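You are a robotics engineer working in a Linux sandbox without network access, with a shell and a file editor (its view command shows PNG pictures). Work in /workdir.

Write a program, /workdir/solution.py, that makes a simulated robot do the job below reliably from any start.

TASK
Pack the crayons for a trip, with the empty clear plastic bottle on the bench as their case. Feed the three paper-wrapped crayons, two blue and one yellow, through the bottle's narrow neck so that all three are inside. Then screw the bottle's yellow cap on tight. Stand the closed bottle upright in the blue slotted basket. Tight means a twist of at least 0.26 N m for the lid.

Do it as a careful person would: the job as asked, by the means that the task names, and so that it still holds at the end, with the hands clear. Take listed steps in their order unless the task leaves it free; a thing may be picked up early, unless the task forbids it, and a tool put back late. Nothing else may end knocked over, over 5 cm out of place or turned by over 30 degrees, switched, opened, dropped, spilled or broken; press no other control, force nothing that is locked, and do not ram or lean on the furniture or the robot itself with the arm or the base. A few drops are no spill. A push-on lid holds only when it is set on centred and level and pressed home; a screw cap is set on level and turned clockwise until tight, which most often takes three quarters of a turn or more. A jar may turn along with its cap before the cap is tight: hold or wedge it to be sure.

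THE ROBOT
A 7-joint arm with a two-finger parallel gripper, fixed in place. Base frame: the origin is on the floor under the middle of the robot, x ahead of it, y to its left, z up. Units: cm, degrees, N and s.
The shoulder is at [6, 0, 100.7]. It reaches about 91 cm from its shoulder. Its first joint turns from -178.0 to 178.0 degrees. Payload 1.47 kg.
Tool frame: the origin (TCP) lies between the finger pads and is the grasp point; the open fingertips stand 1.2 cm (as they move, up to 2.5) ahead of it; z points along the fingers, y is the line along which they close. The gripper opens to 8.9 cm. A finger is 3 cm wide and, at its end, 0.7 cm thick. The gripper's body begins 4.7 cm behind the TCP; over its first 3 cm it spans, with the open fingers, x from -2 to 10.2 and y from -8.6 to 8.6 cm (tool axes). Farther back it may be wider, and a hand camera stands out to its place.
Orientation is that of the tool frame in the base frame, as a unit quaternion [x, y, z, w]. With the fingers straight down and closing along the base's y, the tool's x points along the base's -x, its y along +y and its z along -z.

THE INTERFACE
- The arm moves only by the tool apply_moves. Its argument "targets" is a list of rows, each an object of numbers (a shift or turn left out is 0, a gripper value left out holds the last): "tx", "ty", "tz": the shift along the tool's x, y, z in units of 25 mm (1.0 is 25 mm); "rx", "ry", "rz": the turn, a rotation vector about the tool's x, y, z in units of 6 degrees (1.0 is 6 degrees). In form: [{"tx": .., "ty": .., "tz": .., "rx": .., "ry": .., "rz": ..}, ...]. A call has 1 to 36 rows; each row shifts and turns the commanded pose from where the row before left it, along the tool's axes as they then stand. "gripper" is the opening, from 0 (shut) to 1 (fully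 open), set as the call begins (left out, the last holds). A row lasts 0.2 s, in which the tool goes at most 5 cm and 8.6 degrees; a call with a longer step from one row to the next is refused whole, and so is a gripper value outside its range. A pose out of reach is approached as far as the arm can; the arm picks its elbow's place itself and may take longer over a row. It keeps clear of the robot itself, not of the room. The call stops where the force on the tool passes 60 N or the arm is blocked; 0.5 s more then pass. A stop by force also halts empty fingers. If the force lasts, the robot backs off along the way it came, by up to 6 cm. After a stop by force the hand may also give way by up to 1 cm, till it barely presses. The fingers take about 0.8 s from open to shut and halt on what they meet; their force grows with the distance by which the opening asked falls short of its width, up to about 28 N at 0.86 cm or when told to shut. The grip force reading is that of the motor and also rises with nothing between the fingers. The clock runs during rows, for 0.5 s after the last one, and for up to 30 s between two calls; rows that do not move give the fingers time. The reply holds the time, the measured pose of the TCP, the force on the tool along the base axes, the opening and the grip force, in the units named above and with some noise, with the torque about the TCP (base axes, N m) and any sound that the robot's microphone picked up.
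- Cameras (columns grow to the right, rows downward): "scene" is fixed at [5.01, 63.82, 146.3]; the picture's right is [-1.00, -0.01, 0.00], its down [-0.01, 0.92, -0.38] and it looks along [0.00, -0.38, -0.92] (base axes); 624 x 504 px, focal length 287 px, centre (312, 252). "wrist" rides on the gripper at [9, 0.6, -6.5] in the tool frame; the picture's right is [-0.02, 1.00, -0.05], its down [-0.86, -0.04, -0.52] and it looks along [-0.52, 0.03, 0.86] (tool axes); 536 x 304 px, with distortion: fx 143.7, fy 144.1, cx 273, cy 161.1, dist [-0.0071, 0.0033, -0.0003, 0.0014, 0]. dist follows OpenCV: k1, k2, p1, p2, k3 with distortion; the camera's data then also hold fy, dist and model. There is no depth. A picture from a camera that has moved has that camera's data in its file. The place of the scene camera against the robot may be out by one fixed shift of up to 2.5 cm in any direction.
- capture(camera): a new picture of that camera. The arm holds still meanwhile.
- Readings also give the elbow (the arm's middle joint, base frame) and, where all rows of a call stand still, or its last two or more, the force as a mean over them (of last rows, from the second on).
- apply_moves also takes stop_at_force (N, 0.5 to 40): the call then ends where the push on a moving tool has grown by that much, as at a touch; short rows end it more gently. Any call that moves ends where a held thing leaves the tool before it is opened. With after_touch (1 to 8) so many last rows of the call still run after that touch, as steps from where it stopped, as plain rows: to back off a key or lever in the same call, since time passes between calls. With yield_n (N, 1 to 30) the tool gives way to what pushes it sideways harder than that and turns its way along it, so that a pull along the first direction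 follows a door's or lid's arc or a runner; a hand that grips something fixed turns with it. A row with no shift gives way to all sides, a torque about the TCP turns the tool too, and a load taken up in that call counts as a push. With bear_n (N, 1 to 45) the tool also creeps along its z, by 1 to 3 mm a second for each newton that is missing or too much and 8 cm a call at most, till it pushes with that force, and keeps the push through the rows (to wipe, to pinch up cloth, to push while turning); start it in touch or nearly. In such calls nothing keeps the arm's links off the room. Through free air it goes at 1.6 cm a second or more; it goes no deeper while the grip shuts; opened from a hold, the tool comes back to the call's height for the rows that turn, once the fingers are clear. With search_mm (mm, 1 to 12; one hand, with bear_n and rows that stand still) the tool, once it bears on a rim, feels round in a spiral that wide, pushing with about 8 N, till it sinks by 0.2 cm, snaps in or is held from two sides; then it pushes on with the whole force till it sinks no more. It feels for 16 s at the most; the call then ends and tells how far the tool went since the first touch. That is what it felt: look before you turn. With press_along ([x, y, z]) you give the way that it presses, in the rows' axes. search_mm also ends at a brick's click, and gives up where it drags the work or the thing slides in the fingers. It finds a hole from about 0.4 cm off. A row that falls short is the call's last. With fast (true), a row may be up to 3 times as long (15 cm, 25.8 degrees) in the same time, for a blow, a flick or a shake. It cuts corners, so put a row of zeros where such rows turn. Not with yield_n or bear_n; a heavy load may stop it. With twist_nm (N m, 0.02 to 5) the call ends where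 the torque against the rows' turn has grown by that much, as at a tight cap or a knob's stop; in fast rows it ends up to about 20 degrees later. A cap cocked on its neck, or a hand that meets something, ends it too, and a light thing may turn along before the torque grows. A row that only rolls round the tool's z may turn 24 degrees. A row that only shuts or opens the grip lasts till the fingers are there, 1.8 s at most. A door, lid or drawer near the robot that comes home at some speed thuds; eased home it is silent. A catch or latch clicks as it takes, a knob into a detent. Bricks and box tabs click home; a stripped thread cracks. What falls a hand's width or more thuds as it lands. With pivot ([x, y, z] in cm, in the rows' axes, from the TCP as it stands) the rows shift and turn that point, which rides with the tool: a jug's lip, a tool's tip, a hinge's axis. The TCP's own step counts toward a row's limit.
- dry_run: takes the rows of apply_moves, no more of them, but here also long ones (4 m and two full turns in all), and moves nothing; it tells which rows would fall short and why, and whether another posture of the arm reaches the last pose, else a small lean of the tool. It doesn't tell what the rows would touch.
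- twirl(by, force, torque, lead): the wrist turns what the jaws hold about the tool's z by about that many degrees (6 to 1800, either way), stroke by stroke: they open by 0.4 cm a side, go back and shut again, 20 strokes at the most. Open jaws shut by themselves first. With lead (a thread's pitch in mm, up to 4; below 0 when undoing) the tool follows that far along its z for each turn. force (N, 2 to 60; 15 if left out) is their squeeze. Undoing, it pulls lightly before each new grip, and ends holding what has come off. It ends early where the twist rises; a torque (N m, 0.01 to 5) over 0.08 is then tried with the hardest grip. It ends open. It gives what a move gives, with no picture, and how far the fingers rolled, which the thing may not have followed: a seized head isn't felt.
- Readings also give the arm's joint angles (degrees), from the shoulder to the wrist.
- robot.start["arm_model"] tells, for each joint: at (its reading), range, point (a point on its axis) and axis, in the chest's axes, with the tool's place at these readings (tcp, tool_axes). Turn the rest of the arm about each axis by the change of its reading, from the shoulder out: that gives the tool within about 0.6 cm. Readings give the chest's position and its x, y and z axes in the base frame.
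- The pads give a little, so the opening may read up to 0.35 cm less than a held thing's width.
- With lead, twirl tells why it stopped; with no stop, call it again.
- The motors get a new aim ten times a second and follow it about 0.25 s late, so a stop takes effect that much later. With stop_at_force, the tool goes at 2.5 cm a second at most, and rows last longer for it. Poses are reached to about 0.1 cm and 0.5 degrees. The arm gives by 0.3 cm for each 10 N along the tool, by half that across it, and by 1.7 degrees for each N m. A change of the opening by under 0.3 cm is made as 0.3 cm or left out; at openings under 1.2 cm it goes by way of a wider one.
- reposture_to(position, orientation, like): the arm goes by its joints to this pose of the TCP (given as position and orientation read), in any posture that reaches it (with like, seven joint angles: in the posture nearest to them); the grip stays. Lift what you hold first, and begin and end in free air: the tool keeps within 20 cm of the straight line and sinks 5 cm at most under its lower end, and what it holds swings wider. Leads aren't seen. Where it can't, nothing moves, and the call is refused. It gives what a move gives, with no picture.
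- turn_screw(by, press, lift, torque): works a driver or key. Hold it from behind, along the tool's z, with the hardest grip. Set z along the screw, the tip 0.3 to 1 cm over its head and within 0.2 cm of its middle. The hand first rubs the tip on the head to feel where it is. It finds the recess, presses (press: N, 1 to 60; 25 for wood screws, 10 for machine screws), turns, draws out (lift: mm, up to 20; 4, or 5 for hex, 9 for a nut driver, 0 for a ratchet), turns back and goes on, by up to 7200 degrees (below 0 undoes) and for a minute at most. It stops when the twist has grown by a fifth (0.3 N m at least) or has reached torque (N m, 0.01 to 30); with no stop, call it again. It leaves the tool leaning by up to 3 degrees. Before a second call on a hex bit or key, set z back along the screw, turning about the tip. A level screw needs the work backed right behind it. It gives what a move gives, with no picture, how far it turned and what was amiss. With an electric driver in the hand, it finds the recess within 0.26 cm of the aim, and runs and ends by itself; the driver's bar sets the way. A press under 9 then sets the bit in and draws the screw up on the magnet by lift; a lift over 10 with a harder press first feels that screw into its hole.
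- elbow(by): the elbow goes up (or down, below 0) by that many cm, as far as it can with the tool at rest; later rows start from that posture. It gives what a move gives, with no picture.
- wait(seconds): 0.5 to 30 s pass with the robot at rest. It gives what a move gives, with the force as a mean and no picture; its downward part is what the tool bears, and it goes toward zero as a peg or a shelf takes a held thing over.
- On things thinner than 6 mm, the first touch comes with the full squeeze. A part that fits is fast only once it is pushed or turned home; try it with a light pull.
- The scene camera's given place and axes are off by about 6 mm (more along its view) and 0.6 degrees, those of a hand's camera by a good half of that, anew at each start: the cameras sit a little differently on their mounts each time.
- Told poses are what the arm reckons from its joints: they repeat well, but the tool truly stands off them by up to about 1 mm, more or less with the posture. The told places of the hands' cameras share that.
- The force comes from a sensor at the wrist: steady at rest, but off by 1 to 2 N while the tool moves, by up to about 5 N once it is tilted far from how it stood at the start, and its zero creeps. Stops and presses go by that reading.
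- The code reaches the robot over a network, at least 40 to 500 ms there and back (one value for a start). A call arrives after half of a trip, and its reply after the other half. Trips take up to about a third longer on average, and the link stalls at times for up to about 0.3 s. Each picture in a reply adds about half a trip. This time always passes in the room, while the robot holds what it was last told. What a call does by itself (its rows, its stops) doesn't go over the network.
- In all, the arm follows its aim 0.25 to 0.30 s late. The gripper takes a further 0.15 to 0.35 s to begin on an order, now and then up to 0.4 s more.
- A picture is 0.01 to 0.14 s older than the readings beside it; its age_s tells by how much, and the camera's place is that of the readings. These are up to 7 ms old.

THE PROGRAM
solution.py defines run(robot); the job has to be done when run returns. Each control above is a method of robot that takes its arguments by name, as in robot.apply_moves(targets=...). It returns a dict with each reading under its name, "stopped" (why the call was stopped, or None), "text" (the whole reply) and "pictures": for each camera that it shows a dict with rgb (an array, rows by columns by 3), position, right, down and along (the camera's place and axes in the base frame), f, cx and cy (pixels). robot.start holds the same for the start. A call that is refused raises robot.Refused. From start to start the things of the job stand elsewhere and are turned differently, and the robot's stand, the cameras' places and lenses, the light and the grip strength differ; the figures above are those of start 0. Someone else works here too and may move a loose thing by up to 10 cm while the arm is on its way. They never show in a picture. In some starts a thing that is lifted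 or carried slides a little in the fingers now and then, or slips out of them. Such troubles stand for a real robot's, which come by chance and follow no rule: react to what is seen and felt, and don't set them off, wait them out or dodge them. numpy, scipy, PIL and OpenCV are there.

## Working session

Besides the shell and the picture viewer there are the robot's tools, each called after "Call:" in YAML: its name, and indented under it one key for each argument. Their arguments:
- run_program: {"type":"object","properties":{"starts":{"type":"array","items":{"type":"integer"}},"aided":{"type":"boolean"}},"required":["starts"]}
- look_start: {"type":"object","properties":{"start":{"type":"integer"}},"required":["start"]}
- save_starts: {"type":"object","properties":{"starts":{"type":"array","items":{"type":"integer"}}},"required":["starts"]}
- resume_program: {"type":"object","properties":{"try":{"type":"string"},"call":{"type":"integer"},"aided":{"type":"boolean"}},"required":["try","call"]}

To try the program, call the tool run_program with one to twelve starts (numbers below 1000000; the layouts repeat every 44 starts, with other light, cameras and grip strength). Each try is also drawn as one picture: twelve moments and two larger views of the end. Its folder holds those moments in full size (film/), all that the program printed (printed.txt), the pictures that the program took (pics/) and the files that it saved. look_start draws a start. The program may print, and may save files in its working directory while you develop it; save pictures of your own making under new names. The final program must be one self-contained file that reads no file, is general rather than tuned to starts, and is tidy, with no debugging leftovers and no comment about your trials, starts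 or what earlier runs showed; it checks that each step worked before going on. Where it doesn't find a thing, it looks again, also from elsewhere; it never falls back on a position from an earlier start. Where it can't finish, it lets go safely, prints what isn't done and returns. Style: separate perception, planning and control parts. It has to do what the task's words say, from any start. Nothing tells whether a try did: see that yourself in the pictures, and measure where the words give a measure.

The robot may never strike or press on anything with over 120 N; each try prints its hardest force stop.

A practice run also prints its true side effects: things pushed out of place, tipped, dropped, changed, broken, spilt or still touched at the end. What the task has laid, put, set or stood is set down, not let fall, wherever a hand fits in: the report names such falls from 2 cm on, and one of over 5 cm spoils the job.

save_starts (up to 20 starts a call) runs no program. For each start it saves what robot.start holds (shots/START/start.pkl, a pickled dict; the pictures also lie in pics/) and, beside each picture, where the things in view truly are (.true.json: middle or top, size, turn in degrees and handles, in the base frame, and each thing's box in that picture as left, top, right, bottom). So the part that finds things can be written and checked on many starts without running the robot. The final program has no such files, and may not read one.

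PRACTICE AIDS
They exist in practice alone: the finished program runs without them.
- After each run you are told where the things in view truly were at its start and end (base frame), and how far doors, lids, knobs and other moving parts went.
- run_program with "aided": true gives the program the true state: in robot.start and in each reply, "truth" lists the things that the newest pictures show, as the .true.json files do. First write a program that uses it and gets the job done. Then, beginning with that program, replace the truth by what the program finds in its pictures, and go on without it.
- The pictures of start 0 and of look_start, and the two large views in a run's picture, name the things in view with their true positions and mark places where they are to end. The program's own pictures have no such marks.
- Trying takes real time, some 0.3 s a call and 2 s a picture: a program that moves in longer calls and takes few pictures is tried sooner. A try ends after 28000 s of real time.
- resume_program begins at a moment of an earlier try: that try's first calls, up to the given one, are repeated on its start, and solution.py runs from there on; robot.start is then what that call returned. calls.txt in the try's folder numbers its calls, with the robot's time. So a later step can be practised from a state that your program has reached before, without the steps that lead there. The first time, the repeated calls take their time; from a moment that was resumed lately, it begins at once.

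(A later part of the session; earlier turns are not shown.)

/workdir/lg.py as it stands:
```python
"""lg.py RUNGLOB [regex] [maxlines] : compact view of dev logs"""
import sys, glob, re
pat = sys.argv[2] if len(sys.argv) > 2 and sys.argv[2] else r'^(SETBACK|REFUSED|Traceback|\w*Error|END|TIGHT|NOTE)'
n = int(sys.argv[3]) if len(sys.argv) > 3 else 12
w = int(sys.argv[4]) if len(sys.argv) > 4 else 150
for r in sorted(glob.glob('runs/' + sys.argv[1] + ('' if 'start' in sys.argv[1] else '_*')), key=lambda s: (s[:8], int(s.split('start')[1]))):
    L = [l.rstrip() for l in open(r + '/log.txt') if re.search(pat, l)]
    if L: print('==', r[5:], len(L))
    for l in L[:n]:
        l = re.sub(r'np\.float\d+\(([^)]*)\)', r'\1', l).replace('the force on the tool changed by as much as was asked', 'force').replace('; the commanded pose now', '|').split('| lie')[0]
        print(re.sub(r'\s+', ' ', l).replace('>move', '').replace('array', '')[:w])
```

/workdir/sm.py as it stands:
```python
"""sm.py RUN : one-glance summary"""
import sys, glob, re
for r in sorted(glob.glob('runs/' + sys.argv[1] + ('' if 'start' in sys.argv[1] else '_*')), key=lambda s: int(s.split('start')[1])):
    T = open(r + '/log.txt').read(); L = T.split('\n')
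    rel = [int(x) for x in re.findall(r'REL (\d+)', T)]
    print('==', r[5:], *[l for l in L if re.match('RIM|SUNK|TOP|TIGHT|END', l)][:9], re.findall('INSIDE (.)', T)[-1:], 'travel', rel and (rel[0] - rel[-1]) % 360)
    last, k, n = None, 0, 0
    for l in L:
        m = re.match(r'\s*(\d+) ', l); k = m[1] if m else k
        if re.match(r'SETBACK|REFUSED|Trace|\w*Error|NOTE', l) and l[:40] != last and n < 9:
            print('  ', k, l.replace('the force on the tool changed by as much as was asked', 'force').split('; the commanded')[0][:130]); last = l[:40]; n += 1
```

Call:
run_program:
  starts: [1027,1028,1029,1030,1031,1032,1033,1034,1035,1036,1037,1038]
  aided: true

```text
start 1027: the program ran to its end; ended at 737 s after 437 calls; force stops 0; side effects: none; picture: runs/060_start1027/film.png
truly, at the start (base frame, cm): crayon middle [26.5, 37.8, 76.2], turned -73.0 degrees; bottle top [30.8, 49.4, 76.2], turned -2.0 degrees; crayon middle [13.7, 57.7, 76.2], turned -72.0 degrees; crayon middle [5.0, 61.2, 76.2], turned -4.0 degrees; water bottle middle [30.8, 49.4, 86.5], turned -2.0 degrees; blue waste basket top [54.7, 29.8, 76.2], turned 53.0 degrees
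truly, at the end (base frame, cm): crayon middle [52.8, 28.0, 80.6], turned 153.0 degrees; bottle top [53.4, 28.8, 76.6], turned 83.0 degrees; crayon middle [53.7, 28.2, 80.5], turned -142.0 degrees; crayon middle [52.2, 29.5, 81.1], turned 137.0 degrees; water bottle middle [53.4, 28.8, 86.9], turned 83.0 degrees; blue waste basket top [54.7, 29.8, 76.2], turned 53.0 degrees; lid middle [53.4, 28.8, 97.2], turned -118.0 degrees; waste basket middle [54.7, 29.8, 86.3], turned 53.0 degrees
Done; the cap took a twist of at least 0.32 N m.

start 1028: the program ran to its end; ended at 648 s after 433 calls; force stops 0; side effects: none; picture: runs/060_start1028/film.png
truly, at the start (base frame, cm): crayon middle [38.1, 57.0, 77.2], turned 61.0 degrees; bottle top [43.5, 2.7, 77.2], turned -94.0 degrees; crayon middle [42.2, 42.2, 77.2], turned 28.0 degrees; crayon middle [38.9, 29.5, 77.2], turned -98.0 degrees; water bottle middle [43.5, 2.7, 87.4], turned -94.0 degrees; waste basket middle [62.7, -8.0, 87.3], turned 18.0 degrees
truly, at the end (base frame, cm): bottle top [63.0, -8.1, 77.6], turned 139.0 degrees; water bottle middle [63.0, -8.1, 87.8], turned 139.0 degrees; blue waste basket top [62.7, -8.0, 77.1], turned 18.0 degrees; lid middle [63.0, -8.1, 98.2], turned -90.0 degrees; waste basket middle [62.7, -8.0, 87.3], turned 18.0 degrees
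Done; the cap took a twist of at least 0.32 N m.

start 1029: the program ran to its end; ended at 546 s after 312 calls; force stops 0; side effects: none; picture: runs/060_start1029/film.png
truly, at the start (base frame, cm): crayon middle [16.1, 45.9, 76.0], turned 88.0 degrees; crayon middle [8.6, 78.8, 76.0], turned -168.0 degrees; crayon middle [31.2, 52.3, 76.0], turned -75.0 degrees; water bottle middle [26.7, 41.2, 86.3], turned 78.0 degrees
truly, at the end (base frame, cm): crayon middle [59.8, 38.2, 80.7], turned -126.0 degrees; bottle top [60.6, 38.3, 76.4], turned 5.0 degrees; crayon middle [60.3, 39.1, 80.5], turned -164.0 degrees; crayon middle [60.0, 37.2, 80.9], turned -114.0 degrees; water bottle middle [60.6, 38.3, 86.7], turned 5.0 degrees; lid middle [60.6, 38.3, 97.0], turned 115.0 degrees; waste basket middle [60.3, 38.5, 86.1], turned 132.0 degrees; paper ball middle [46.8, 46.9, 77.8], turned -52.0 degrees; paper ball middle [68.3, 23.0, 77.6], turned -7.0 degrees; orange peel middle [53.0, 58.3, 76.3], turned 83.0 degrees; orange peel middle [80.7, 33.5, 76.2], turned 135.0 degrees; paper cup middle [62.8, 65.3, 80.9], turned 29.0 degrees; bin bag roll middle [43.6, 65.8, 77.5], turned -49.0 degrees; inner folded bag strip middle [43.6, 65.8, 77.3], its own corners [[38.3, 69.2, 75.7], [46.2, 60.1, 75.7], [47.8, 61.5, 75.7], [40.0, 70.6, 75.7]], 15% lying open; outer folded bag strip middle [42.1, 64.5, 76.8], its own corners [[30.2, 62.2, 75.6], [38.0, 53.1, 75.6], [46.1, 60.1, 75.7], [38.3, 69.1, 75.7]], 37% lying open
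Done; the cap took a twist of at least 0.46 N m.

start 1030: the program ran to its end; ended at 492 s after 300 calls; force stops 0; side effects: none; picture: runs/060_start1030/film.png
truly, at the start (base frame, cm): crayon middle [48.0, 32.7, 76.0], turned 136.0 degrees; bottle top [34.2, 25.8, 76.0], turned 16.0 degrees; crayon middle [39.5, 14.0, 76.0], turned 173.0 degrees; crayon middle [43.6, 53.7, 76.0], turned -144.0 degrees; water bottle middle [34.2, 25.8, 86.3], turned 16.0 degrees
truly, at the end (base frame, cm): crayon middle [61.4, -5.0, 80.3], turned -177.0 degrees; bottle top [61.5, -5.4, 76.4], turned -85.0 degrees; crayon middle [61.8, -5.9, 80.6], turned 88.0 degrees; crayon middle [62.5, -5.5, 80.6], turned -86.0 degrees; water bottle middle [61.5, -5.4, 86.7], turned -85.0 degrees; blue waste basket top [61.2, -5.3, 76.0], turned 2.0 degrees; lid middle [61.5, -5.4, 97.0], turned 96.0 degrees; waste basket middle [61.2, -5.3, 86.1], turned 2.0 degrees
truly, parts that move: spray bottle trigger turns from 0 (shut) to 20 (open) degrees: -0 at the start, -0 to -0 on the way, -0 at the end
Done; the cap took a twist of at least 0.46 N m.

start 1031: the program ran to its end; ended at 443 s after 290 calls; force stops 0; side effects: none; picture: runs/060_start1031/film.png
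truly, at the start (base frame, cm): crayon middle [31.4, 25.9, 76.1], turned 17.0 degrees; bottle top [36.1, 41.6, 76.1], turned 151.0 degrees; crayon middle [13.5, 61.7, 76.1], turned 52.0 degrees; crayon middle [26.0, 33.3, 76.1], turned 2.0 degrees; water bottle middle [36.1, 41.6, 86.3], turned 151.0 degrees; waste basket middle [55.9, 31.6, 86.2], turned 46.0 degrees; lid middle [42.6, 26.0, 76.3], turned 63.0 degrees; paper ball middle [51.8, 45.8, 77.9], turned -75.0 degrees; outer folded bag strip middle [41.5, 60.8, 76.9], its own corners [[29.5, 58.5, 75.7], [37.3, 49.4, 75.7], [45.5, 56.3, 75.7], [37.7, 65.4, 75.7]], 37% lying open; bin bag roll middle [43.0, 62.1, 77.6], turned -50.0 degrees; inner folded bag strip middle [43.0, 62.1, 77.3], its own corners [[37.7, 65.5, 75.7], [45.5, 56.4, 75.7], [47.1, 57.8, 75.8], [39.4, 66.9, 75.8]], 15% lying open; orange peel middle [58.9, 50.9, 76.3], turned 52.0 degrees
truly, at the end (base frame, cm): crayon middle [56.2, 31.8, 80.3], turned -3.0 degrees; bottle top [56.2, 31.5, 76.5], turned 79.0 degrees; crayon middle [56.2, 30.9, 80.6], turned 138.0 degrees; water bottle middle [56.2, 31.5, 86.7], turned 79.0 degrees; blue waste basket top [55.9, 31.6, 76.0], turned 46.0 degrees; lid middle [56.2, 31.5, 97.1], turned -60.0 degrees; waste basket middle [55.9, 31.6, 86.2], turned 46.0 degrees; paper ball middle [51.8, 45.8, 77.9], turned -75.0 degrees
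Done; the cap took a twist of at least 0.38 N m.

start 1032: the program ran to its end; ended at 541 s after 322 calls; force stops 1, the hardest at 61 N; side effects: none; picture: runs/060_start1032/film.png
truly, at the start (base frame, cm): crayon middle [9.4, 47.0, 75.5], turned -66.0 degrees; bottle top [19.2, 54.9, 75.5], turned -135.0 degrees; crayon middle [9.9, 56.6, 75.5], turned -72.0 degrees; crayon middle [2.4, 45.8, 75.5], turned 163.0 degrees; water bottle middle [19.2, 54.9, 85.7], turned -135.0 degrees
truly, at the end (base frame, cm): bottle top [48.3, 37.7, 75.9], turned 76.0 degrees; crayon middle [48.7, 37.1, 80.2], turned -70.0 degrees; water bottle middle [48.3, 37.7, 86.1], turned 76.0 degrees; blue waste basket top [48.1, 37.7, 75.5], turned 38.0 degrees; lid middle [48.3, 37.7, 96.5], turned 175.0 degrees; waste basket middle [48.1, 37.7, 85.6], turned 38.0 degrees
truly, parts that move: spray bottle trigger turns from 0 (shut) to 20 (open) degrees: -0 at the start, -0 to -0 on the way, -0 at the end
Done; the cap took a twist of at least 0.38 N m.

start 1033: the program ran to its end; ended at 423 s after 251 calls; force stops 0; side effects: none; picture: runs/060_start1033/film.png
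truly, at the start (base frame, cm): crayon middle [2.7, 65.9, 76.1], turned -33.0 degrees; bottle top [33.3, 22.4, 76.1], turned -102.0 degrees; crayon middle [9.0, 48.9, 76.1], turned -98.0 degrees; crayon middle [20.0, 43.5, 76.1], turned 149.0 degrees; water bottle middle [33.3, 22.4, 86.4], turned -102.0 degrees; waste basket middle [53.4, 32.7, 86.3], turned 56.0 degrees; lid middle [35.8, 40.5, 76.4], turned 96.0 degrees
truly, at the end (base frame, cm): crayon middle [54.6, 31.4, 81.1], turned -42.0 degrees; bottle top [53.7, 32.6, 76.5], turned 162.0 degrees; crayon middle [53.0, 32.7, 80.4], turned 88.0 degrees; crayon middle [54.0, 32.5, 80.6], turned -99.0 degrees; water bottle middle [53.7, 32.6, 86.8], turned 162.0 degrees; blue waste basket top [53.4, 32.7, 76.1], turned 56.0 degrees; lid middle [53.7, 32.6, 97.1], turned -110.0 degrees; waste basket middle [53.4, 32.7, 86.3], turned 56.0 degrees
truly, parts that move: light switch rocker turns from -7 (shut) to 7 (open) degrees: 7 at the start, 7 to 7 on the way, 7 at the end
Done; the cap took a twist of at least 0.38 N m.

start 1034: the program ran to its end; ended at 940 s after 748 calls; force stops 0; side effects: bottle tipped; picture: runs/060_start1034/film.png
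truly, at the start (base frame, cm): crayon middle [24.3, 60.6, 76.6], turned 81.0 degrees; bottle top [15.5, 65.5, 76.6], turned 151.0 degrees; water bottle middle [15.5, 65.5, 86.8], turned 151.0 degrees; waste basket middle [56.3, 43.1, 86.7], turned 46.0 degrees; lid middle [42.0, 37.3, 76.8], turned 13.0 degrees; paper ball middle [41.9, 55.1, 78.4], turned -17.0 degrees
truly, at the end (base frame, cm): bottle top [15.4, 62.1, 79.3], turned -178.0 degrees; water bottle middle [15.7, 51.8, 79.3], turned -178.0 degrees
Giving up: the bottle isn't to be seen.
Not done: the cap isn't on the bottle; the cap wasn't felt to take 0.26 N m; the closed bottle isn't seen to stand in the basket.

start 1035: the program ran to its end; ended at 536 s after 335 calls; force stops 0; side effects: none; picture: runs/060_start1035/film.png
truly, at the start (base frame, cm): crayon middle [21.1, 40.7, 76.7], turned -44.0 degrees; bottle top [33.2, 47.5, 76.7], turned -81.0 degrees; crayon middle [6.0, 45.8, 76.7], turned 30.0 degrees; crayon middle [24.3, 43.3, 76.7], turned 148.0 degrees; water bottle middle [33.2, 47.5, 87.0], turned -81.0 degrees; blue waste basket top [52.8, 40.0, 76.7], turned 59.0 degrees
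truly, at the end (base frame, cm): crayon middle [53.6, 39.6, 81.0], turned 30.0 degrees; crayon middle [53.5, 40.3, 81.4], turned -133.0 degrees; crayon middle [52.6, 40.0, 81.3], turned -163.0 degrees; water bottle middle [53.1, 40.1, 87.4], turned 165.0 degrees; lid middle [53.1, 40.1, 97.7], turned -155.0 degrees; waste basket middle [52.8, 40.0, 86.8], turned 59.0 degrees; paper ball middle [44.6, 53.3, 78.4], turned -70.0 degrees; paper ball middle [64.3, 27.6, 78.2], turned 60.0 degrees; orange peel middle [67.8, 40.4, 76.9], turned 120.0 degrees
Done; the cap took a twist of at least 0.32 N m.

start 1036: the program ran to its end; ended at 539 s after 313 calls; force stops 0; side effects: none; picture: runs/060_start1036/film.png
truly, at the start (base frame, cm): crayon middle [54.2, 20.8, 77.3], turned -111.0 degrees; bottle top [43.1, 5.6, 77.3], turned -123.0 degrees; crayon middle [40.7, 55.8, 77.3], turned 9.0 degrees; crayon middle [44.4, 40.6, 77.3], turned -114.0 degrees; water bottle middle [43.1, 5.6, 87.6], turned -123.0 degrees; lid middle [51.8, 4.8, 77.6], turned -44.0 degrees; paper ball middle [64.0, 7.3, 79.2], turned -71.0 degrees
truly, at the end (base frame, cm): crayon middle [66.5, -9.2, 81.5], turned -104.0 degrees; bottle top [66.7, -9.2, 77.7], turned 168.0 degrees; crayon middle [66.5, -7.6, 82.3], turned 129.0 degrees; water bottle middle [66.7, -9.2, 88.0], turned 168.0 degrees; lid middle [66.7, -9.2, 98.3], turned -134.0 degrees; waste basket middle [66.5, -9.0, 87.4], turned 14.0 degrees; paper ball middle [64.0, 7.3, 79.2], turned -71.0 degrees; paper ball middle [76.0, -22.6, 78.9], turned 30.0 degrees
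Done; the cap took a twist of at least 0.46 N m.

start 1037: the program ran to its end; ended at 617 s after 371 calls; force stops 0; side effects: none; picture: runs/060_start1037/film.png
truly, at the start (base frame, cm): crayon middle [46.1, 16.9, 76.1], turned -10.0 degrees; bottle top [56.6, 25.8, 76.1], turned -166.0 degrees; crayon middle [49.1, 53.6, 76.1], turned 180.0 degrees; crayon middle [49.7, 42.6, 76.1], turned 9.0 degrees; water bottle middle [56.6, 25.8, 86.3], turned -166.0 degrees
truly, at the end (base frame, cm): crayon middle [66.7, -15.3, 80.6], turned -84.0 degrees; crayon middle [66.2, -16.4, 80.5], turned -37.0 degrees; crayon middle [67.0, -16.3, 80.3], turned -132.0 degrees; water bottle middle [66.6, -15.7, 86.7], turned 62.0 degrees; blue waste basket top [66.3, -15.3, 76.0], turned -21.0 degrees; lid middle [66.6, -15.7, 97.1], turned 86.0 degrees; waste basket middle [66.3, -15.3, 86.2], turned -21.0 degrees; paper ball middle [65.1, -30.4, 77.5], turned -1.0 degrees; paper ball middle [75.4, -0.8, 77.7], turned -82.0 degrees
Done; the cap took a twist of at least 0.32 N m.

start 1038: the program ran to its end; ended at 459 s after 269 calls; force stops 0; side effects: none; picture: runs/060_start1038/film.png
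truly, at the start (base frame, cm): crayon middle [15.2, 63.6, 75.5], turned 170.0 degrees; crayon middle [7.2, 66.6, 75.5], turned 57.0 degrees; crayon middle [33.3, 46.5, 75.5], turned -57.0 degrees; water bottle middle [24.7, 44.3, 85.7], turned 49.0 degrees; blue waste basket top [54.0, 37.1, 75.5], turned 35.0 degrees; waste basket middle [54.0, 37.1, 85.6], turned 35.0 degrees; lid middle [38.6, 33.7, 75.7], turned 27.0 degrees
truly, at the end (base frame, cm): crayon middle [54.6, 36.9, 80.1], turned -67.0 degrees; bottle top [54.4, 37.4, 75.9], turned -156.0 degrees; crayon middle [54.8, 37.9, 79.8], turned 130.0 degrees; crayon middle [53.7, 36.8, 80.0], turned 136.0 degrees; water bottle middle [54.4, 37.4, 86.1], turned -156.0 degrees; blue waste basket top [54.0, 37.1, 75.5], turned 35.0 degrees; lid middle [54.4, 37.4, 96.5], turned -155.0 degrees; waste basket middle [54.0, 37.1, 85.6], turned 35.0 degrees; paper ball middle [40.8, 47.0, 77.2], turned -24.0 degrees; paper ball middle [64.3, 25.3, 77.1], turned 47.0 degrees; orange peel middle [50.9, 53.2, 75.8], turned 109.0 degrees; paper ball middle [61.8, 54.6, 77.6], turned 53.0 degrees
Done; the cap took a twist of at least 0.38 N m.
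```

```bash
cd /workdir; python3 sm.py 060
```

```text
== 060_start1027 RIM -0.24 SUNK 0.64 TOP -0.07 TIGHT 0.32 END [] True 0.32 True 3 ['3'] travel 269
   43 SETBACK a crayon isn't where it was | None
   95 SETBACK the crayon slipped | None
== 060_start1028 RIM 0.01 SUNK 0.66 TOP 0.02 TIGHT 0.3 TOP -0.05 TIGHT 0.32 END [] True 0.32 True 2 ['3'] travel 271
   51 SETBACK the arm was stopped on its way | the held thing left the tool
== 060_start1029 RIM -0.02 SUNK 0.64 TOP -0.04 TIGHT 0.46 END [] True 0.46 True 1 ['3'] travel 270
   101 NOTE cramped a crayon 25.2 25.2
   105 SETBACK a crayon isn't where it was | None
== 060_start1030 RIM -0.01 SUNK 0.66 TOP -0.05 TIGHT 0.46 END [] True 0.46 True 1 ['3'] travel 270
   65 SETBACK a crayon isn't where it was | None
== 060_start1031 RIM -0.02 SUNK 0.62 TOP -0.05 TIGHT 0.38 END [] True 0.38 True 0 ['3'] travel 270
== 060_start1032 RIM 0.01 SUNK 0.67 TOP -0.03 TIGHT 0.38 END [] True 0.38 True 1 ['3'] travel 270
   87 SETBACK a crayon isn't where it was | None
== 060_start1033 RIM 0.02 SUNK 0.66 TOP -0.06 TIGHT 0.38 END [] True 0.38 True 0 ['3'] travel 269
== 060_start1034 END [] False 0.0 False 15 ['3'] travel []
   78 SETBACK the crayon slipped | None
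   265 SETBACK the arm was stopped on its way | stopped in row 3: the held thing left the tool
   266 SETBACK the bottle isn't to be seen | None
== 060_start1035 RIM -0.01 SUNK 0.65 TOP -0.06 TIGHT 0.3 TOP 0.01 TIGHT 0.32 END [] True 0.32 True 0 ['3'] travel 270
== 060_start1036 RIM 0.03 SUNK 0.64 TOP -0.02 TIGHT 0.46 END [] True 0.46 True 1 ['3'] travel 270
   90 SETBACK the fingers missed the crayon | None
== 060_start1037 RIM -0.02 SUNK 0.6 TOP -0.08 TIGHT 0.29 TOP -0.01 TIGHT 0.32 END [] True 0.32 True 1 ['3'] travel 271
   43 SETBACK a crayon isn't where it was | None
== 060_start1038 RIM 0.01 SUNK 0.65 TOP -0.06 TIGHT 0.38 END [] True 0.38 True 0 ['3'] travel 269
```

```bash
cd /workdir && wc -l src/*.py && cat src/e_job.py
```

```text
  120 src/a_head.py
  112 src/b1_view.py
  312 src/b2_find.py
  113 src/b3_map.py
   64 src/c1_kin.py
  253 src/c2_plan.py
  141 src/d_arm.py
  555 src/e_job.py
 1670 total
# ======================================================================================
# The job
# ======================================================================================

CRAYON_OPENING, CAP_OPENING = 3.0, 4.6
CRAYON_COLOURS = ["blue", "blue", "yellow"]
TIGHT, AMPLE_TWIST = 0.26, 0.32
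# Stages of tightening: the push, the twist that is sought, and the stroke in degrees.
FINGERTIP_STAGES = [(57.0, 0.46, 70.0), (57.0, 0.38, 25.0), (57.0, 0.32, 20.0), (57.0, 0.28, 20.0)]
GRIPPED_STAGES = [(push, 0.38, 25.0) for push in (24.0, 32.0, 40.0, 48.0, 56.0)]
MOST_STEPS, MOST_SETBACKS = 100, 14


@dataclass
class Hold:
    """A thing in the fingers. Its points, and the one that it rests on, are in the tool frame."""
    thing: str
    final: bool
    width: float
    axes: np.ndarray
    foot: np.ndarray
    body: np.ndarray
    colour: str = "yellow"
    failures: int = 0

    @property
    def points(self):
        return np.vstack([hand_points(self.width + 1.0), self.body])


class Job:
    def __init__(self, robot):
        self.arm = Arm(robot)
        self.kinematics = Kinematics(robot.start)
        self.shoulder = self.kinematics.shoulder
        self.planner = Planner(self.kinematics)
        self.scene = self.site = self.hold = self.last_ring = None
        self.unpacked = list(CRAYON_COLOURS)
        self.false_crayons = []
        self.bottle_moves = self.setbacks = 0
        self.must_look = True
        self.cap_top, self.twists = None, []

    @property
    def capped(self):
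        return self.cap_top is not None

    @property
    def twist(self):
        return max(self.twists, default=0.0)

    @property
    def stowed(self):
        """Only a bottle that stands free of the basket's wall has its cap this near the middle."""
        scene = self.scene
        return bool(self.capped and not self.hold and scene.bottle and scene.basket
                    and flat_distance(scene.ring, scene.basket.foot) < 4.2)

    # ---- Getting about and looking ----

    def plan(self, scene, options, points, what):
        option = self.planner.choose(scene, options, self.arm.posture, points)
        if option is None:
            raise Setback(f"the hand has no clear way to {what}")
        log('PLAN', what, option.cost)
        return option

    def follow(self, *poses, **options):
        if not all(self.arm.move(pose, **options) for pose in poses):
            raise Setback("the arm was stopped on its way")

    def go_to(self, option, points):
        """Swings through free air to the option's entry and goes in to its first pose."""
        self.withdraw()
        self.check_hold()
        for pose, posture in self.planner.waypoints(self.scene, self.arm.posture, option, points, bool(self.hold)):
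            if not self.arm.swing(pose, posture) and (self.arm.stopped or pose is option.way_in[0]):
                raise Setback("the arm was stopped on its way")
        self.site = option
        self.follow(option.way_in[1], option.poses[0], pace=1.5, stop_at_force=10.0)

    def withdraw(self):
        """Goes up and back out to free air the way the hand came in."""
        arm, site, self.site = self.arm, self.site, None
        if site is None:
            return
        above = at_height(arm.aim.position, site.poses[0].position[2])
        for place, pace in ((above, 1.0), (site.way_in[1].position, 1.5), (site.way_in[0].position, 3.0)):
            if place[2] > arm.aim.position[2] - 0.5 and np.linalg.norm(place - arm.aim.position) > 0.5:
                goal = Pose(place, arm.aim.axes)
                if not arm.move(goal, pace) and arm.dropped:
                    arm.move(goal, pace)

    def survey(self):
        """Looks the whole bench over, from other places after each setback."""
        self.withdraw()
        self.arm.grip(FULL_OPENING)
        shift = (0.0, 6.0, -6.0)[self.setbacks % 3]
        poses, views = survey_poses(self.shoulder, shift), []
        for pose, posture, reached in zip(poses, *self.kinematics.solve(poses)):
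            if reached and self.arm.swing(pose, posture):
                views.append(self.arm.look())
        if self.scene is None:
            self.arm.mount[:] = calibrate_mount(views)
        elif self.scene.bottle:
            self.last_ring = self.scene.ring
        self.scene = read_scene(views, self.shoulder, self.capped, self.scene and self.scene.bench, self.last_ring)
        self.must_look = False
        if self.capped and self.scene.bottle:
            self.scene.ring[2] = self.cap_top - CAP_CROWN - RING_DEPTH
        log('SCENE', self.scene.bench, self.scene.basket and self.scene.basket.foot[:2], 'ring', self.scene.ring, 'cap', self.scene.cap, [(*c.place[:2].round(1).tolist(), round(c.yaw), c.colour[0], round(float(c.score), 2)) for c in self.scene.crayons[:4]])

    def sight_bottle(self):
        """Measures the neck anew; tells whether it is about where it was thought to be."""
        scene = self.scene
        found = find_necks(self.arm.look(), scene.ring[2], self.capped, scene.ring)
        if not found:
            raise Setback("the bottle isn't where it was")
        shift, scene.ring = flat_distance(found[0].place, scene.ring), found[0].place
        log('RING' if shift < 1.5 else 'NOTE bottle moved', found[0].place, found[0].score, shift)
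        return shift < 1.5

    # ---- Taking things up and laying them down ----

    def approach(self, scene, grasps, place_of, opening, what):
        """Brings the hand over a thing for the best grasp, or takes up the bottle if in the way."""
        options = [Option([pose.shifted(HOVER * UP), pose], grasp.cost, grasp)
                   for grasp in grasps for pose in [place_of(grasp)]]
        points = hand_points(opening)
        option = self.planner.choose(scene, options, self.arm.posture, points)
        cost = option.cost if option else 100
        if cost > 14 and scene.bottle and self.bottle_moves < 3:
            freed = self.planner.choose(replace(scene, ring=None), options, self.arm.posture, points)
            log('NOTE cramped', what, cost, freed and freed.cost)
            if freed and freed.cost < cost - 7:
                return self.pick_bottle()
        if option is None:
            raise Setback(f"the hand has no clear way to {what}")
        log('PLAN', what, option.label, option.cost)
        self.withdraw()
        self.arm.grip(opening)
        self.go_to(option, points)
        return option.label

    def take(self, thing, final, widths, foot, body, colour="yellow"):
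        """Shuts the fingers on a thing whose points are given in the base frame."""
        arm, opening = self.arm, self.arm.opening
        arm.grip(0.0)
        if not widths[0] < arm.opening < widths[1]:
            arm.grip(opening)
            raise Setback(f"the fingers missed the {thing}")
        pose = arm.pose
        self.hold = Hold(thing, final, arm.opening, pose.axes, pose.to_tool(foot) * [1, 0, 1],
                         pose.to_tool(body), colour)
        arm.look()  # debug

    def check_hold(self):
        if self.hold and abs(self.arm.opening - self.hold.width) > 0.3:
            raise Setback(f"the {self.hold.thing} slipped")

    def lay_down(self):
        """Sets what is held on a free spot; it stays low on the way if the way is clear."""
        arm, hold = self.arm, self.hold
        scene = replace(self.scene, ring=None) if hold.thing == "bottle" else self.scene
        spots = free_spots(scene, self.shoulder, arm.pose.position)
        rests = [(Pose.placing(hold.foot, spot + 0.1 * UP, turn("z", yaw) @ hold.axes), cost)
                 for (spot, cost), yaw in product(spots, YAWS[::2])]
        options = [Option([*poses_between(rest.shifted(lift * UP), start, 8), rest], cost + lift / 4)
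                   for (rest, cost), lift in product(rests, (0.8, 3.0, 8.0))
                   for start in [Pose(at_height(arm.aim.position, rest.position[2] + lift), arm.aim.axes)]
                   if rest.axes[:, 1] @ arm.aim.axes[:, 1] > -0.1 and arm.aim.to_base(hold.foot)[2] < scene.bench + 9]
        option = self.planner.choose(scene, options, arm.posture, hold.points)
        log('LOW', option and (option.cost, option.poses[0].position))
        if option and (option.cost < 20 or hold.thing == "bottle"):
            self.follow(option.poses[-2], pace=0.6)
            self.site = option
            self.follow(option.poses[0], pace=1.0, turn_pace=5.0)
        else:
            options = [Option([rest.shifted(HOVER * UP), rest], cost) for rest, cost in rests]
            option = self.plan(scene, options, hold.points, "a free spot")
            self.go_to(option, hold.points)
        arm.touch_down(arm.pose.position[2] - option.poses[-1].position[2] + 0.4, pace=0.25)
        place = arm.pose.to_base(hold.foot)
        if hold.thing == "bottle":
            self.scene.ring = at_height(place, self.scene.ring[2])
            self.leave_bottle()
            arm.grip(CAP_OPENING + 1.0)
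            self.sight_bottle()
            return
        arm.release(CAP_OPENING)
        self.hold = None
        arm.rise(HOVER)
        if hold.thing == "cap":
            scene.cap = best_place(find_caps(arm.look(), scene.bench, place))
        else:
            scene.crayons[:0] = [replace(seen, score=1.0) for seen in find_crayons(arm.look(), scene.bench, place)
                                 if flat_distance(seen.place, place) < 7 and seen.colour == hold.colour][:1]

    def go_over_bottle(self):
        """Brings the open hand over the bottle; gives the grasp, or None if the bottle has moved."""
        scene = self.scene
        outward = bearing(scene.ring - self.shoulder)
        grasps = [CapGrasp(outward, 0.0)]
        if not self.capped:
            grasps += [CapGrasp(outward + yaw, pitch) for yaw, pitch in product((-30, 0, 30), (12.0, 25.0))]
        grasp = self.approach(replace(scene, ring=None), grasps, lambda grasp: grasp.pose(scene.ring, scene.mouth[2]),
                              CAP_OPENING + 1.0, "the bottle")
        return grasp if self.sight_bottle() else None

    def pick_bottle(self):
        """Takes the bottle from above: by its neck to move it aside, or by its cap to stow it."""
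        scene, arm, grasp = self.scene, self.arm, self.go_over_bottle()
        if grasp is None:
            return
        arm.settle(grasp.pose(scene.ring, self.cap_top + 0.3 if self.capped else scene.ring[2] + 3.1))
        if arm.touch_down(3.0, pace=0.3):
            raise Setback("the fingers caught on the bottle")
        foot = at_height(scene.ring, scene.bench)
        body = np.vstack([foot + circle(BOTTLE_RADIUS, 10) + z * UP for z in (0, 4, 8, 12, 16)])
        self.take("bottle", self.capped, (2.2, 3.6), foot, body)
        self.bottle_moves += 1

    def leave_bottle(self):
        """Holds the light bottle down while letting go, and makes sure that it stays behind."""
        arm = self.arm
        for _ in range(3):
            arm.rise(-0.15)
            arm.release(CAP_OPENING - 0.3)
            arm.rise(3.4, 0.2)
            arm.grip(0.0)
            if arm.opening < 1.0:
                self.hold = None
                return
            log('NOTE lifted')
            arm.touch_down(4.0)
        raise Setback("the bottle clings to the fingers")

    # ---- The crayons ----

    def next_crayon(self):
        """The likeliest crayon on the bench that is still missed or else is plain to see."""
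        def credit(seen):
            return seen.score - 0.15 * sum(agree(seen, other) for other in self.false_crayons)

        return max((seen for seen in self.scene.crayons
                    if seen.colour in self.unpacked or credit(seen) > SURE), key=credit, default=None)

    def pick_crayon(self):
        scene, arm, crayon = self.scene, self.arm, self.next_crayon()
        if crayon is None:
            raise Setback("a crayon isn't to be seen")
        others = [seen for seen in scene.crayons if seen is not crayon]
        grasp = self.approach(replace(scene, crayons=others), CRAYON_GRASPS,
                              lambda grasp: grasp.pose(crayon, scene.bench), CRAYON_OPENING + 0.6, "a crayon")
        if grasp is None:
            return
        scene.crayons = others
        found = [seen for seen in find_crayons(arm.look(), scene.bench, crayon.place) if agree(seen, crayon)]
        if not found:
            self.false_crayons.append(crayon)
            raise Setback("a crayon isn't where it was")
        if crayon.colour not in self.unpacked:
            self.unpacked.append(crayon.colour)
        crayon = replace(found[0], yaw=crayon.yaw + (found[0].yaw - crayon.yaw + 90) % 180 - 90)
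        log('CRAYON', crayon.place, crayon.yaw, crayon.score)
        arm.move(grasp.pose(crayon, scene.bench + 0.9), 1.0, gripper=CRAYON_OPENING / FULL_OPENING)
        touched = arm.touch_down(2.0)
        level = arm.pose.to_base(hand_points(CRAYON_OPENING))[:, 2].min()
        log('BENCH', level, level - scene.bench)
        if not touched or abs(level - scene.bench) > 0.6:
            raise Setback("the fingers didn't get down to the bench")
        scene.set_bench(level)
        way = heading(bearing(arm.pose.axes[:, 0]))
        middle = crayon.place + grasp.offset * (way - heading(crayon.yaw + 180 * grasp.flip))
        ends = at_height(middle, level + CRAYON_RADIUS) + np.outer([-0.5, 0.5], CRAYON_LENGTH * way)
        self.take("crayon", grasp.final, (0.5, 1.2), at_height(middle, level), ends, crayon.colour)

    def feed_crayon(self):
        scene, arm, hold = self.scene, self.arm, self.hold
        tail, lead = hold.body * [1, 0, 1]
        way = (lead - tail) / np.linalg.norm(lead - tail)
        pitch = np.degrees(np.arcsin(way[2]))
        depth = (lead - [FINGER_HALF_WIDTH, 0, FINGER_REACH]) @ way - 0.8

        def poses(yaw):
            return [Pose.placing(lead, scene.mouth + height * UP, hand_axes(yaw, lean))
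                    for height, lean in ((5.0, -18.0), (1.5, pitch - 90), (-depth, pitch - 90))]

        option = self.plan(replace(scene, ring=None), [Option(poses(yaw), 0.0, yaw) for yaw in YAWS],
                           hold.points, "the bottle")
        self.go_to(option, hold.points)
        if not self.sight_bottle():
            return
        above, aligned, _ = poses(option.label)
        for aside in (0.0, 0.6, -0.6):
            self.follow(aligned, aligned.shifted(aside * heading(option.label)), pace=1.0, turn_pace=5.0)
            self.check_hold()
            arm.look()  # debug
            if not arm.touch_down(depth + 1.5, 2.5, 0.3):
                break
            log('NOTE rim hit', aside)
        else:
            raise Setback("a crayon didn't go down the neck")
        if not ring_shows(arm.look(), scene.ring):
            raise Setback("the bottle isn't under the crayon")
        arm.grip(2.2)
        self.count_crayon_in()
        self.follow(aligned, above, pace=1.0, turn_pace=5.0)

    def count_crayon_in(self):
        """Notes that a crayon has gone down the neck; after the last, the bench is searched."""
        self.unpacked.remove(self.hold.colour)
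        self.hold = None
        self.must_look = not self.unpacked

    # ---- The cap ----

    def pick_cap(self):
        scene, arm = self.scene, self.arm
        if scene.cap is None:
            raise Setback("the cap isn't to be seen")
        grasp = self.approach(replace(scene, cap=None), CAP_GRASPS,
                              lambda grasp: grasp.pose(scene.cap, scene.bench), CAP_OPENING, "the cap")
        if grasp is None:
            return
        expected, cap = scene.cap, best_place(find_caps(arm.look(), scene.bench, scene.cap))
        scene.cap = cap
        log('CAP', cap)
        if cap is None or flat_distance(cap, expected) > 1.5:
            log('NOTE cap moved', expected, cap)
            return
        arm.settle(grasp.pose(cap, scene.bench + 1.6))
        arm.touch_down(1.6, pace=0.3)
        foot = at_height(cap, scene.bench)
        self.take("cap", grasp.final, (2.8, 3.6), foot, [foot])
        scene.cap = None

    def set_cap_on(self):
        """Sets the cap over the neck and runs it down its thread."""
        scene, arm, hold = self.scene, self.arm, self.hold
        yaw = bearing(scene.ring - self.shoulder) + 150

        def pose(ahead, height, lean=0.0):
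            edge = scene.mouth + (CAP_BORE + ahead) * heading(yaw) + height * UP
            return Pose.placing(hold.foot + [CAP_BORE, 0, 0], edge, hand_axes(yaw, -lean))

        option = self.plan(replace(scene, ring=None), [Option([pose(0, 5.5), pose(0, 0)])], hold.points, "the neck")
        self.go_to(option, hold.points)
        if not self.sight_bottle():
            return
        arm.settle(pose(0.6, 0.8))
        self.check_hold()
        arm.tare()
        met = arm.touch_down(2.2, 1.5, 0.12)
        self.check_hold()
        if not met:
            raise Setback("the cap didn't meet the neck")
        log('RIM', arm.pose.to_base(hold.foot)[2] - scene.mouth[2])
        hold.foot[2] = arm.pose.to_tool(scene.mouth)[2]
        # The fit is too close to aim for: the cap's lowered edge hooks the neck and centres it.
        self.follow(pose(0.6, 0.3), pose(0.7, 0.3, 18), pose(0.7, -0.3, 18), pose(-0.4, -0.3, 18),
                    pose(-0.4, -0.3), pose(0, -0.3), pace=0.15, turn_pace=2.0)
        met = arm.touch_down(1.8, 2.5, 0.12)
        self.check_hold()
        sunk = scene.mouth[2] - arm.pose.to_base(hold.foot)[2]
        log('SUNK', sunk)
        arm.look()  # debug
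        if not met or sunk < 0.45:
            raise Setback("the cap didn't sink over the neck")
        self.hold, self.cap_top = None, scene.mouth[2] + CAP_CROWN
        for push in (7.0, 8.0, 9.0):
            arm.press(scene.ring, push)
            arm.spin(100.0, 12.0, twist_nm=TIGHT)
        arm.press(scene.ring, 2.0)
        log('DOWN', scene.mouth[2] - arm.pose.to_base(hold.foot)[2])
        self.leave_bottle()

    def wind_back(self, height):
        """Readies the wrist for a long turn, with the fingertips this far above the cap's top."""
        arm, top = self.arm, at_height(self.scene.ring, self.cap_top)
        arm.spin(-(arm.posture[6] + 150), 22.0)
        arm.settle(pinch_pose(top + height * UP, bearing(top - self.shoulder) + 150, 0.0))
        arm.tare()

    def pinch_cap(self):
        """Takes hold of the cap where it is on the bottle, over nearly all its height."""
        self.arm.grip(CAP_OPENING)
        self.wind_back(0.5)
        if self.arm.touch_down(CAP_HEIGHT + 0.3, pace=0.3):
            raise Setback("the fingers caught on the cap")
        foot = at_height(self.scene.ring, self.cap_top - CAP_HEIGHT)
        self.take("cap", True, (2.8, 3.6), foot, [foot])

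    def tighten_by_top(self):
        """Turns the cap with shut fingertips that bear down, so the bench holds the bottle back."""
        arm = self.arm
        if self.go_over_bottle() is None:
            return
        arm.grip(0.0)
        self.wind_back(1.4)
        if not arm.touch_down(2.0):
            raise Setback("the fingers didn't meet the cap")
        log('TOP', arm.pose.position[2] - FINGER_REACH - self.cap_top)
        self.cap_top = arm.pose.position[2] - FINGER_REACH
        on_thread = self.cap_top - self.scene.mouth[2] < CAP_HEIGHT - 0.45
        if on_thread:
            self.bear_and_turn(FINGERTIP_STAGES)
        arm.rise(1.0, 0.3)
        if not on_thread:
            log('NOTE cap on the rim')
            self.pinch_cap()
            self.cap_top = None

    def tighten_by_side(self):
        """Fingers that slip on the cap's top may do better round its side."""
        if self.go_over_bottle():
            self.pinch_cap()
            self.hold = None
            self.bear_and_turn(GRIPPED_STAGES)
            self.leave_bottle()

    def bear_and_turn(self, stages):
        """Tries pushes and twists in turn until a twist is met twice; notes the most it felt."""
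        arm, ring, twist = self.arm, self.scene.ring, 0.0
        lowest, opening = arm.pose.position[2] - 0.45, arm.opening
        for push, goal, stroke in stages:
            met = 0
            for _ in range(2):
                holds = arm.press(ring, push, lowest) and abs(arm.opening - opening) < 0.3
                if holds:
                    arm.spin(stroke, 3.5, twist_nm=goal - np.clip(arm.rest()[1], -0.05, 0.05))
                    twist = max(twist, goal if arm.twisted else arm.load[1])
                    met += arm.twisted
                log('TWIST', push, goal, holds, arm.twisted, arm.load, arm.pose.position[2] - lowest - 0.45, arm.opening)
            if met == 2 or arm.pose.position[2] < lowest or abs(arm.opening - opening) > 0.3:
                break
        arm.press(ring, 2.0)
        self.twists.append(twist)
        log('TIGHT', twist)

    def stow(self):
        scene, arm, hold = self.scene, self.arm, self.hold
        if scene.basket is None:
            raise Setback("the basket isn't to be seen")
        around = replace(scene, ring=None, basket=None)
        option = self.planner.choose_path(around, stow_paths(scene, self.shoulder, arm.aim, hold.foot), arm.posture, hold.points)
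        if option is None:
            raise Setback("the bottle has no clear way to the basket")
        lifted, over, inside = option.label
        log('PLAN stow', option.cost, over.axes[2, 2])
        if self.site:
            self.follow(arm.aim.shifted(2.0 * UP), pace=0.6)
        self.follow(lifted, pace=2.0)
        self.site = None
        self.follow(over, pace=2.0)
        expected, scene.basket = scene.basket, find_basket([arm.look(hold.body)], scene.bench, scene.basket.foot)
        log('BASKET', scene.basket and (scene.basket.foot - expected.foot, scene.basket.heights))
        if scene.basket is None or flat_distance(scene.basket.foot, expected.foot) > 1.2:
            return
        self.site = Option([inside.shifted(1.5 * UP)], way_in=[over, inside.shifted(1.5 * UP)])
        self.follow(inside, pace=1.5)
        if not arm.touch_down(3.0):
            raise Setback("the bottle didn't meet the basket's floor")
        self.check_hold()
        arm.look()  # debug
        scene.ring = arm.pose.to_base(hold.foot) + (scene.ring[2] - scene.bench) * UP
        log('FLOOR', arm.pose.to_base(hold.foot) - scene.basket.foot)
        self.leave_bottle()
        self.withdraw()
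        arm.grip(FULL_OPENING)
        self.sight_bottle()
        scene.basket = find_basket([arm.look()], scene.bench, scene.basket.foot)
        if not self.stowed:
            raise Setback("the bottle isn't seen to stand in the basket")

    # ---- The whole ----

    def next_step(self):
        """The step that the state of the job calls for, or None when all is done."""
        hold = self.hold
        if hold and not hold.final:
            return self.lay_down
        if hold:
            return {"crayon": self.feed_crayon, "cap": self.set_cap_on, "bottle": self.stow}[hold.thing]
        if self.must_look:
            return self.survey
        if self.scene.ring is None:
            raise Setback("the bottle isn't to be seen")
        ways = (self.tighten_by_top, self.tighten_by_top, self.tighten_by_side)[len(self.twists):]
        if self.capped and self.twist < AMPLE_TWIST and ways:
            return ways[0]
        if self.capped and self.scene.basket is None:
            raise Setback("the basket isn't to be seen")
        if self.capped:
            return None if self.stowed else self.pick_bottle
        if self.unpacked or self.next_crayon():
            return self.pick_crayon
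        well_placed = 34 < flat_distance(self.scene.ring, self.shoulder) < 53
        return self.pick_cap if well_placed or self.bottle_moves > 3 else self.pick_bottle

    def recover(self):
        """After a setback: a hold gets a second try; else the thing is put down and sought anew."""
        arm, hold = self.arm, self.hold
        self.setbacks += 1
        if hold and arm.opening > 0.4:
            hold.failures += 1
            hold.final &= hold.failures < 2 and abs(arm.opening - hold.width) < 0.3
            hold.width = arm.opening
        elif hold and hold.thing == "crayon" and flat_distance(arm.pose.to_base(hold.body[1]), self.scene.ring) < 2:
            self.count_crayon_in()
        else:
            self.hold = None
        self.must_look = not (self.hold and hold.final)

    def let_go(self):
        """Sets down what is still held, on a free spot or else right below, and clears away."""
        if self.hold:
            with suppress(Setback):
                self.lay_down()
        if self.hold:
            self.arm.touch_down(self.arm.pose.to_base(self.hold.points)[:, 2].min() - self.scene.bench, pace=0.5)
            self.arm.release(CAP_OPENING)
            self.arm.rise(10.0)
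        self.withdraw()

    def undone(self):
        """The parts of the job that aren't done."""
        parts = {f"crayons not in the bottle: {', '.join(self.unpacked)}": not self.unpacked,
                 "the cap isn't on the bottle": self.capped,
                 f"the cap wasn't felt to take {TIGHT} N m": self.twist >= TIGHT,
                 "the closed bottle isn't seen to stand in the basket": self.stowed}
        return [part for part, done in parts.items() if not done]

    def do(self):
        for _ in range(MOST_STEPS):
            try:
                step = self.next_step()
                if step is None:
                    break
                step()
            except Setback as setback:
                log('SETBACK', setback, '|', self.arm.reading['stopped'])
                self.arm.look()  # debug
                self.recover()
                if self.setbacks > MOST_SETBACKS:
                    print(f"Giving up: {setback}.")
                    break
        self.let_go()
        log('END', self.unpacked, self.capped, self.twist, self.stowed, self.setbacks)
        print(f"Not done: {'; '.join(self.undone())}." if self.undone() else
              f"Done; the cap took a twist of at least {self.twist:.2f} N m.")


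def run(robot):
    Job(robot).do()
```

```bash
cd /workdir && python3 lg.py 060_start1034 "^(25[0-9]|26[0-6]) |^LOW" 40 260
```

```text
== 060_start1034 14
254 385.1 pick_bottle>go_over_bottle>approach>grip [ 68.17 -18.98 107.95] F [-0.8 0.1 -1. ] Mz 0.01 op 5.59
255 388.0 go_over_bottle>approach>go_to>swing [ 9.7 59.8 108.41] F [-0.5 -0.1 -0.3] Mz -0.01 op 5.59 q[85 27 2 60 -1 92 5]
256 390.4 follow><genexpr> [ 9.81 59.8 104.21] F [-0.3 -0.1 -0.6] Mz -0.02 op 5.59
257 394.3 follow><genexpr> [ 15.51 65.41 104.18] F [-0.3 0.3 -0.2] Mz -0.03 op 5.59
258 shot 97 pick_bottle>go_over_bottle>sight_bottle>look
259 395.9 pick_bottle>settle [ 15.52 65.35 101.87] F [-0.3 0.3 -0.6] Mz -0.02 op 5.57
260 396.9 pick_bottle>settle [ 15.39 65.46 102. ] F [-0.4 -0.3 0. ] Mz -0.02 op 5.57
261 399.6 pick_bottle>touch_down [15.45 65.46 98.99] F [-0.3 -0.2 -0.5] Mz -0.02 op 5.57
262 401.1 pick_bottle>take>grip [15.42 65.41 98.92] F [-0.5 -0.4 -0.3] Mz -0.02 op 2.57
263 shot 98 pick_bottle>take>look
LOW (2.044052229058222, ([25.67, 42.62, 99.82]))
264 403.5 follow><genexpr> [ 15.45 65.47 100.02] F [-0.5 -0.2 1.2] Mz -0.03 op 2.09
265 405.1 follow><genexpr> [ 16.39 63.28 100.04] F [-0.5 -0.3 0.9] Mz -0.02 op 0.0 stopped in row 3: the held thing left the tool; the commanded pose is now the measured one
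266 shot 99 look
```

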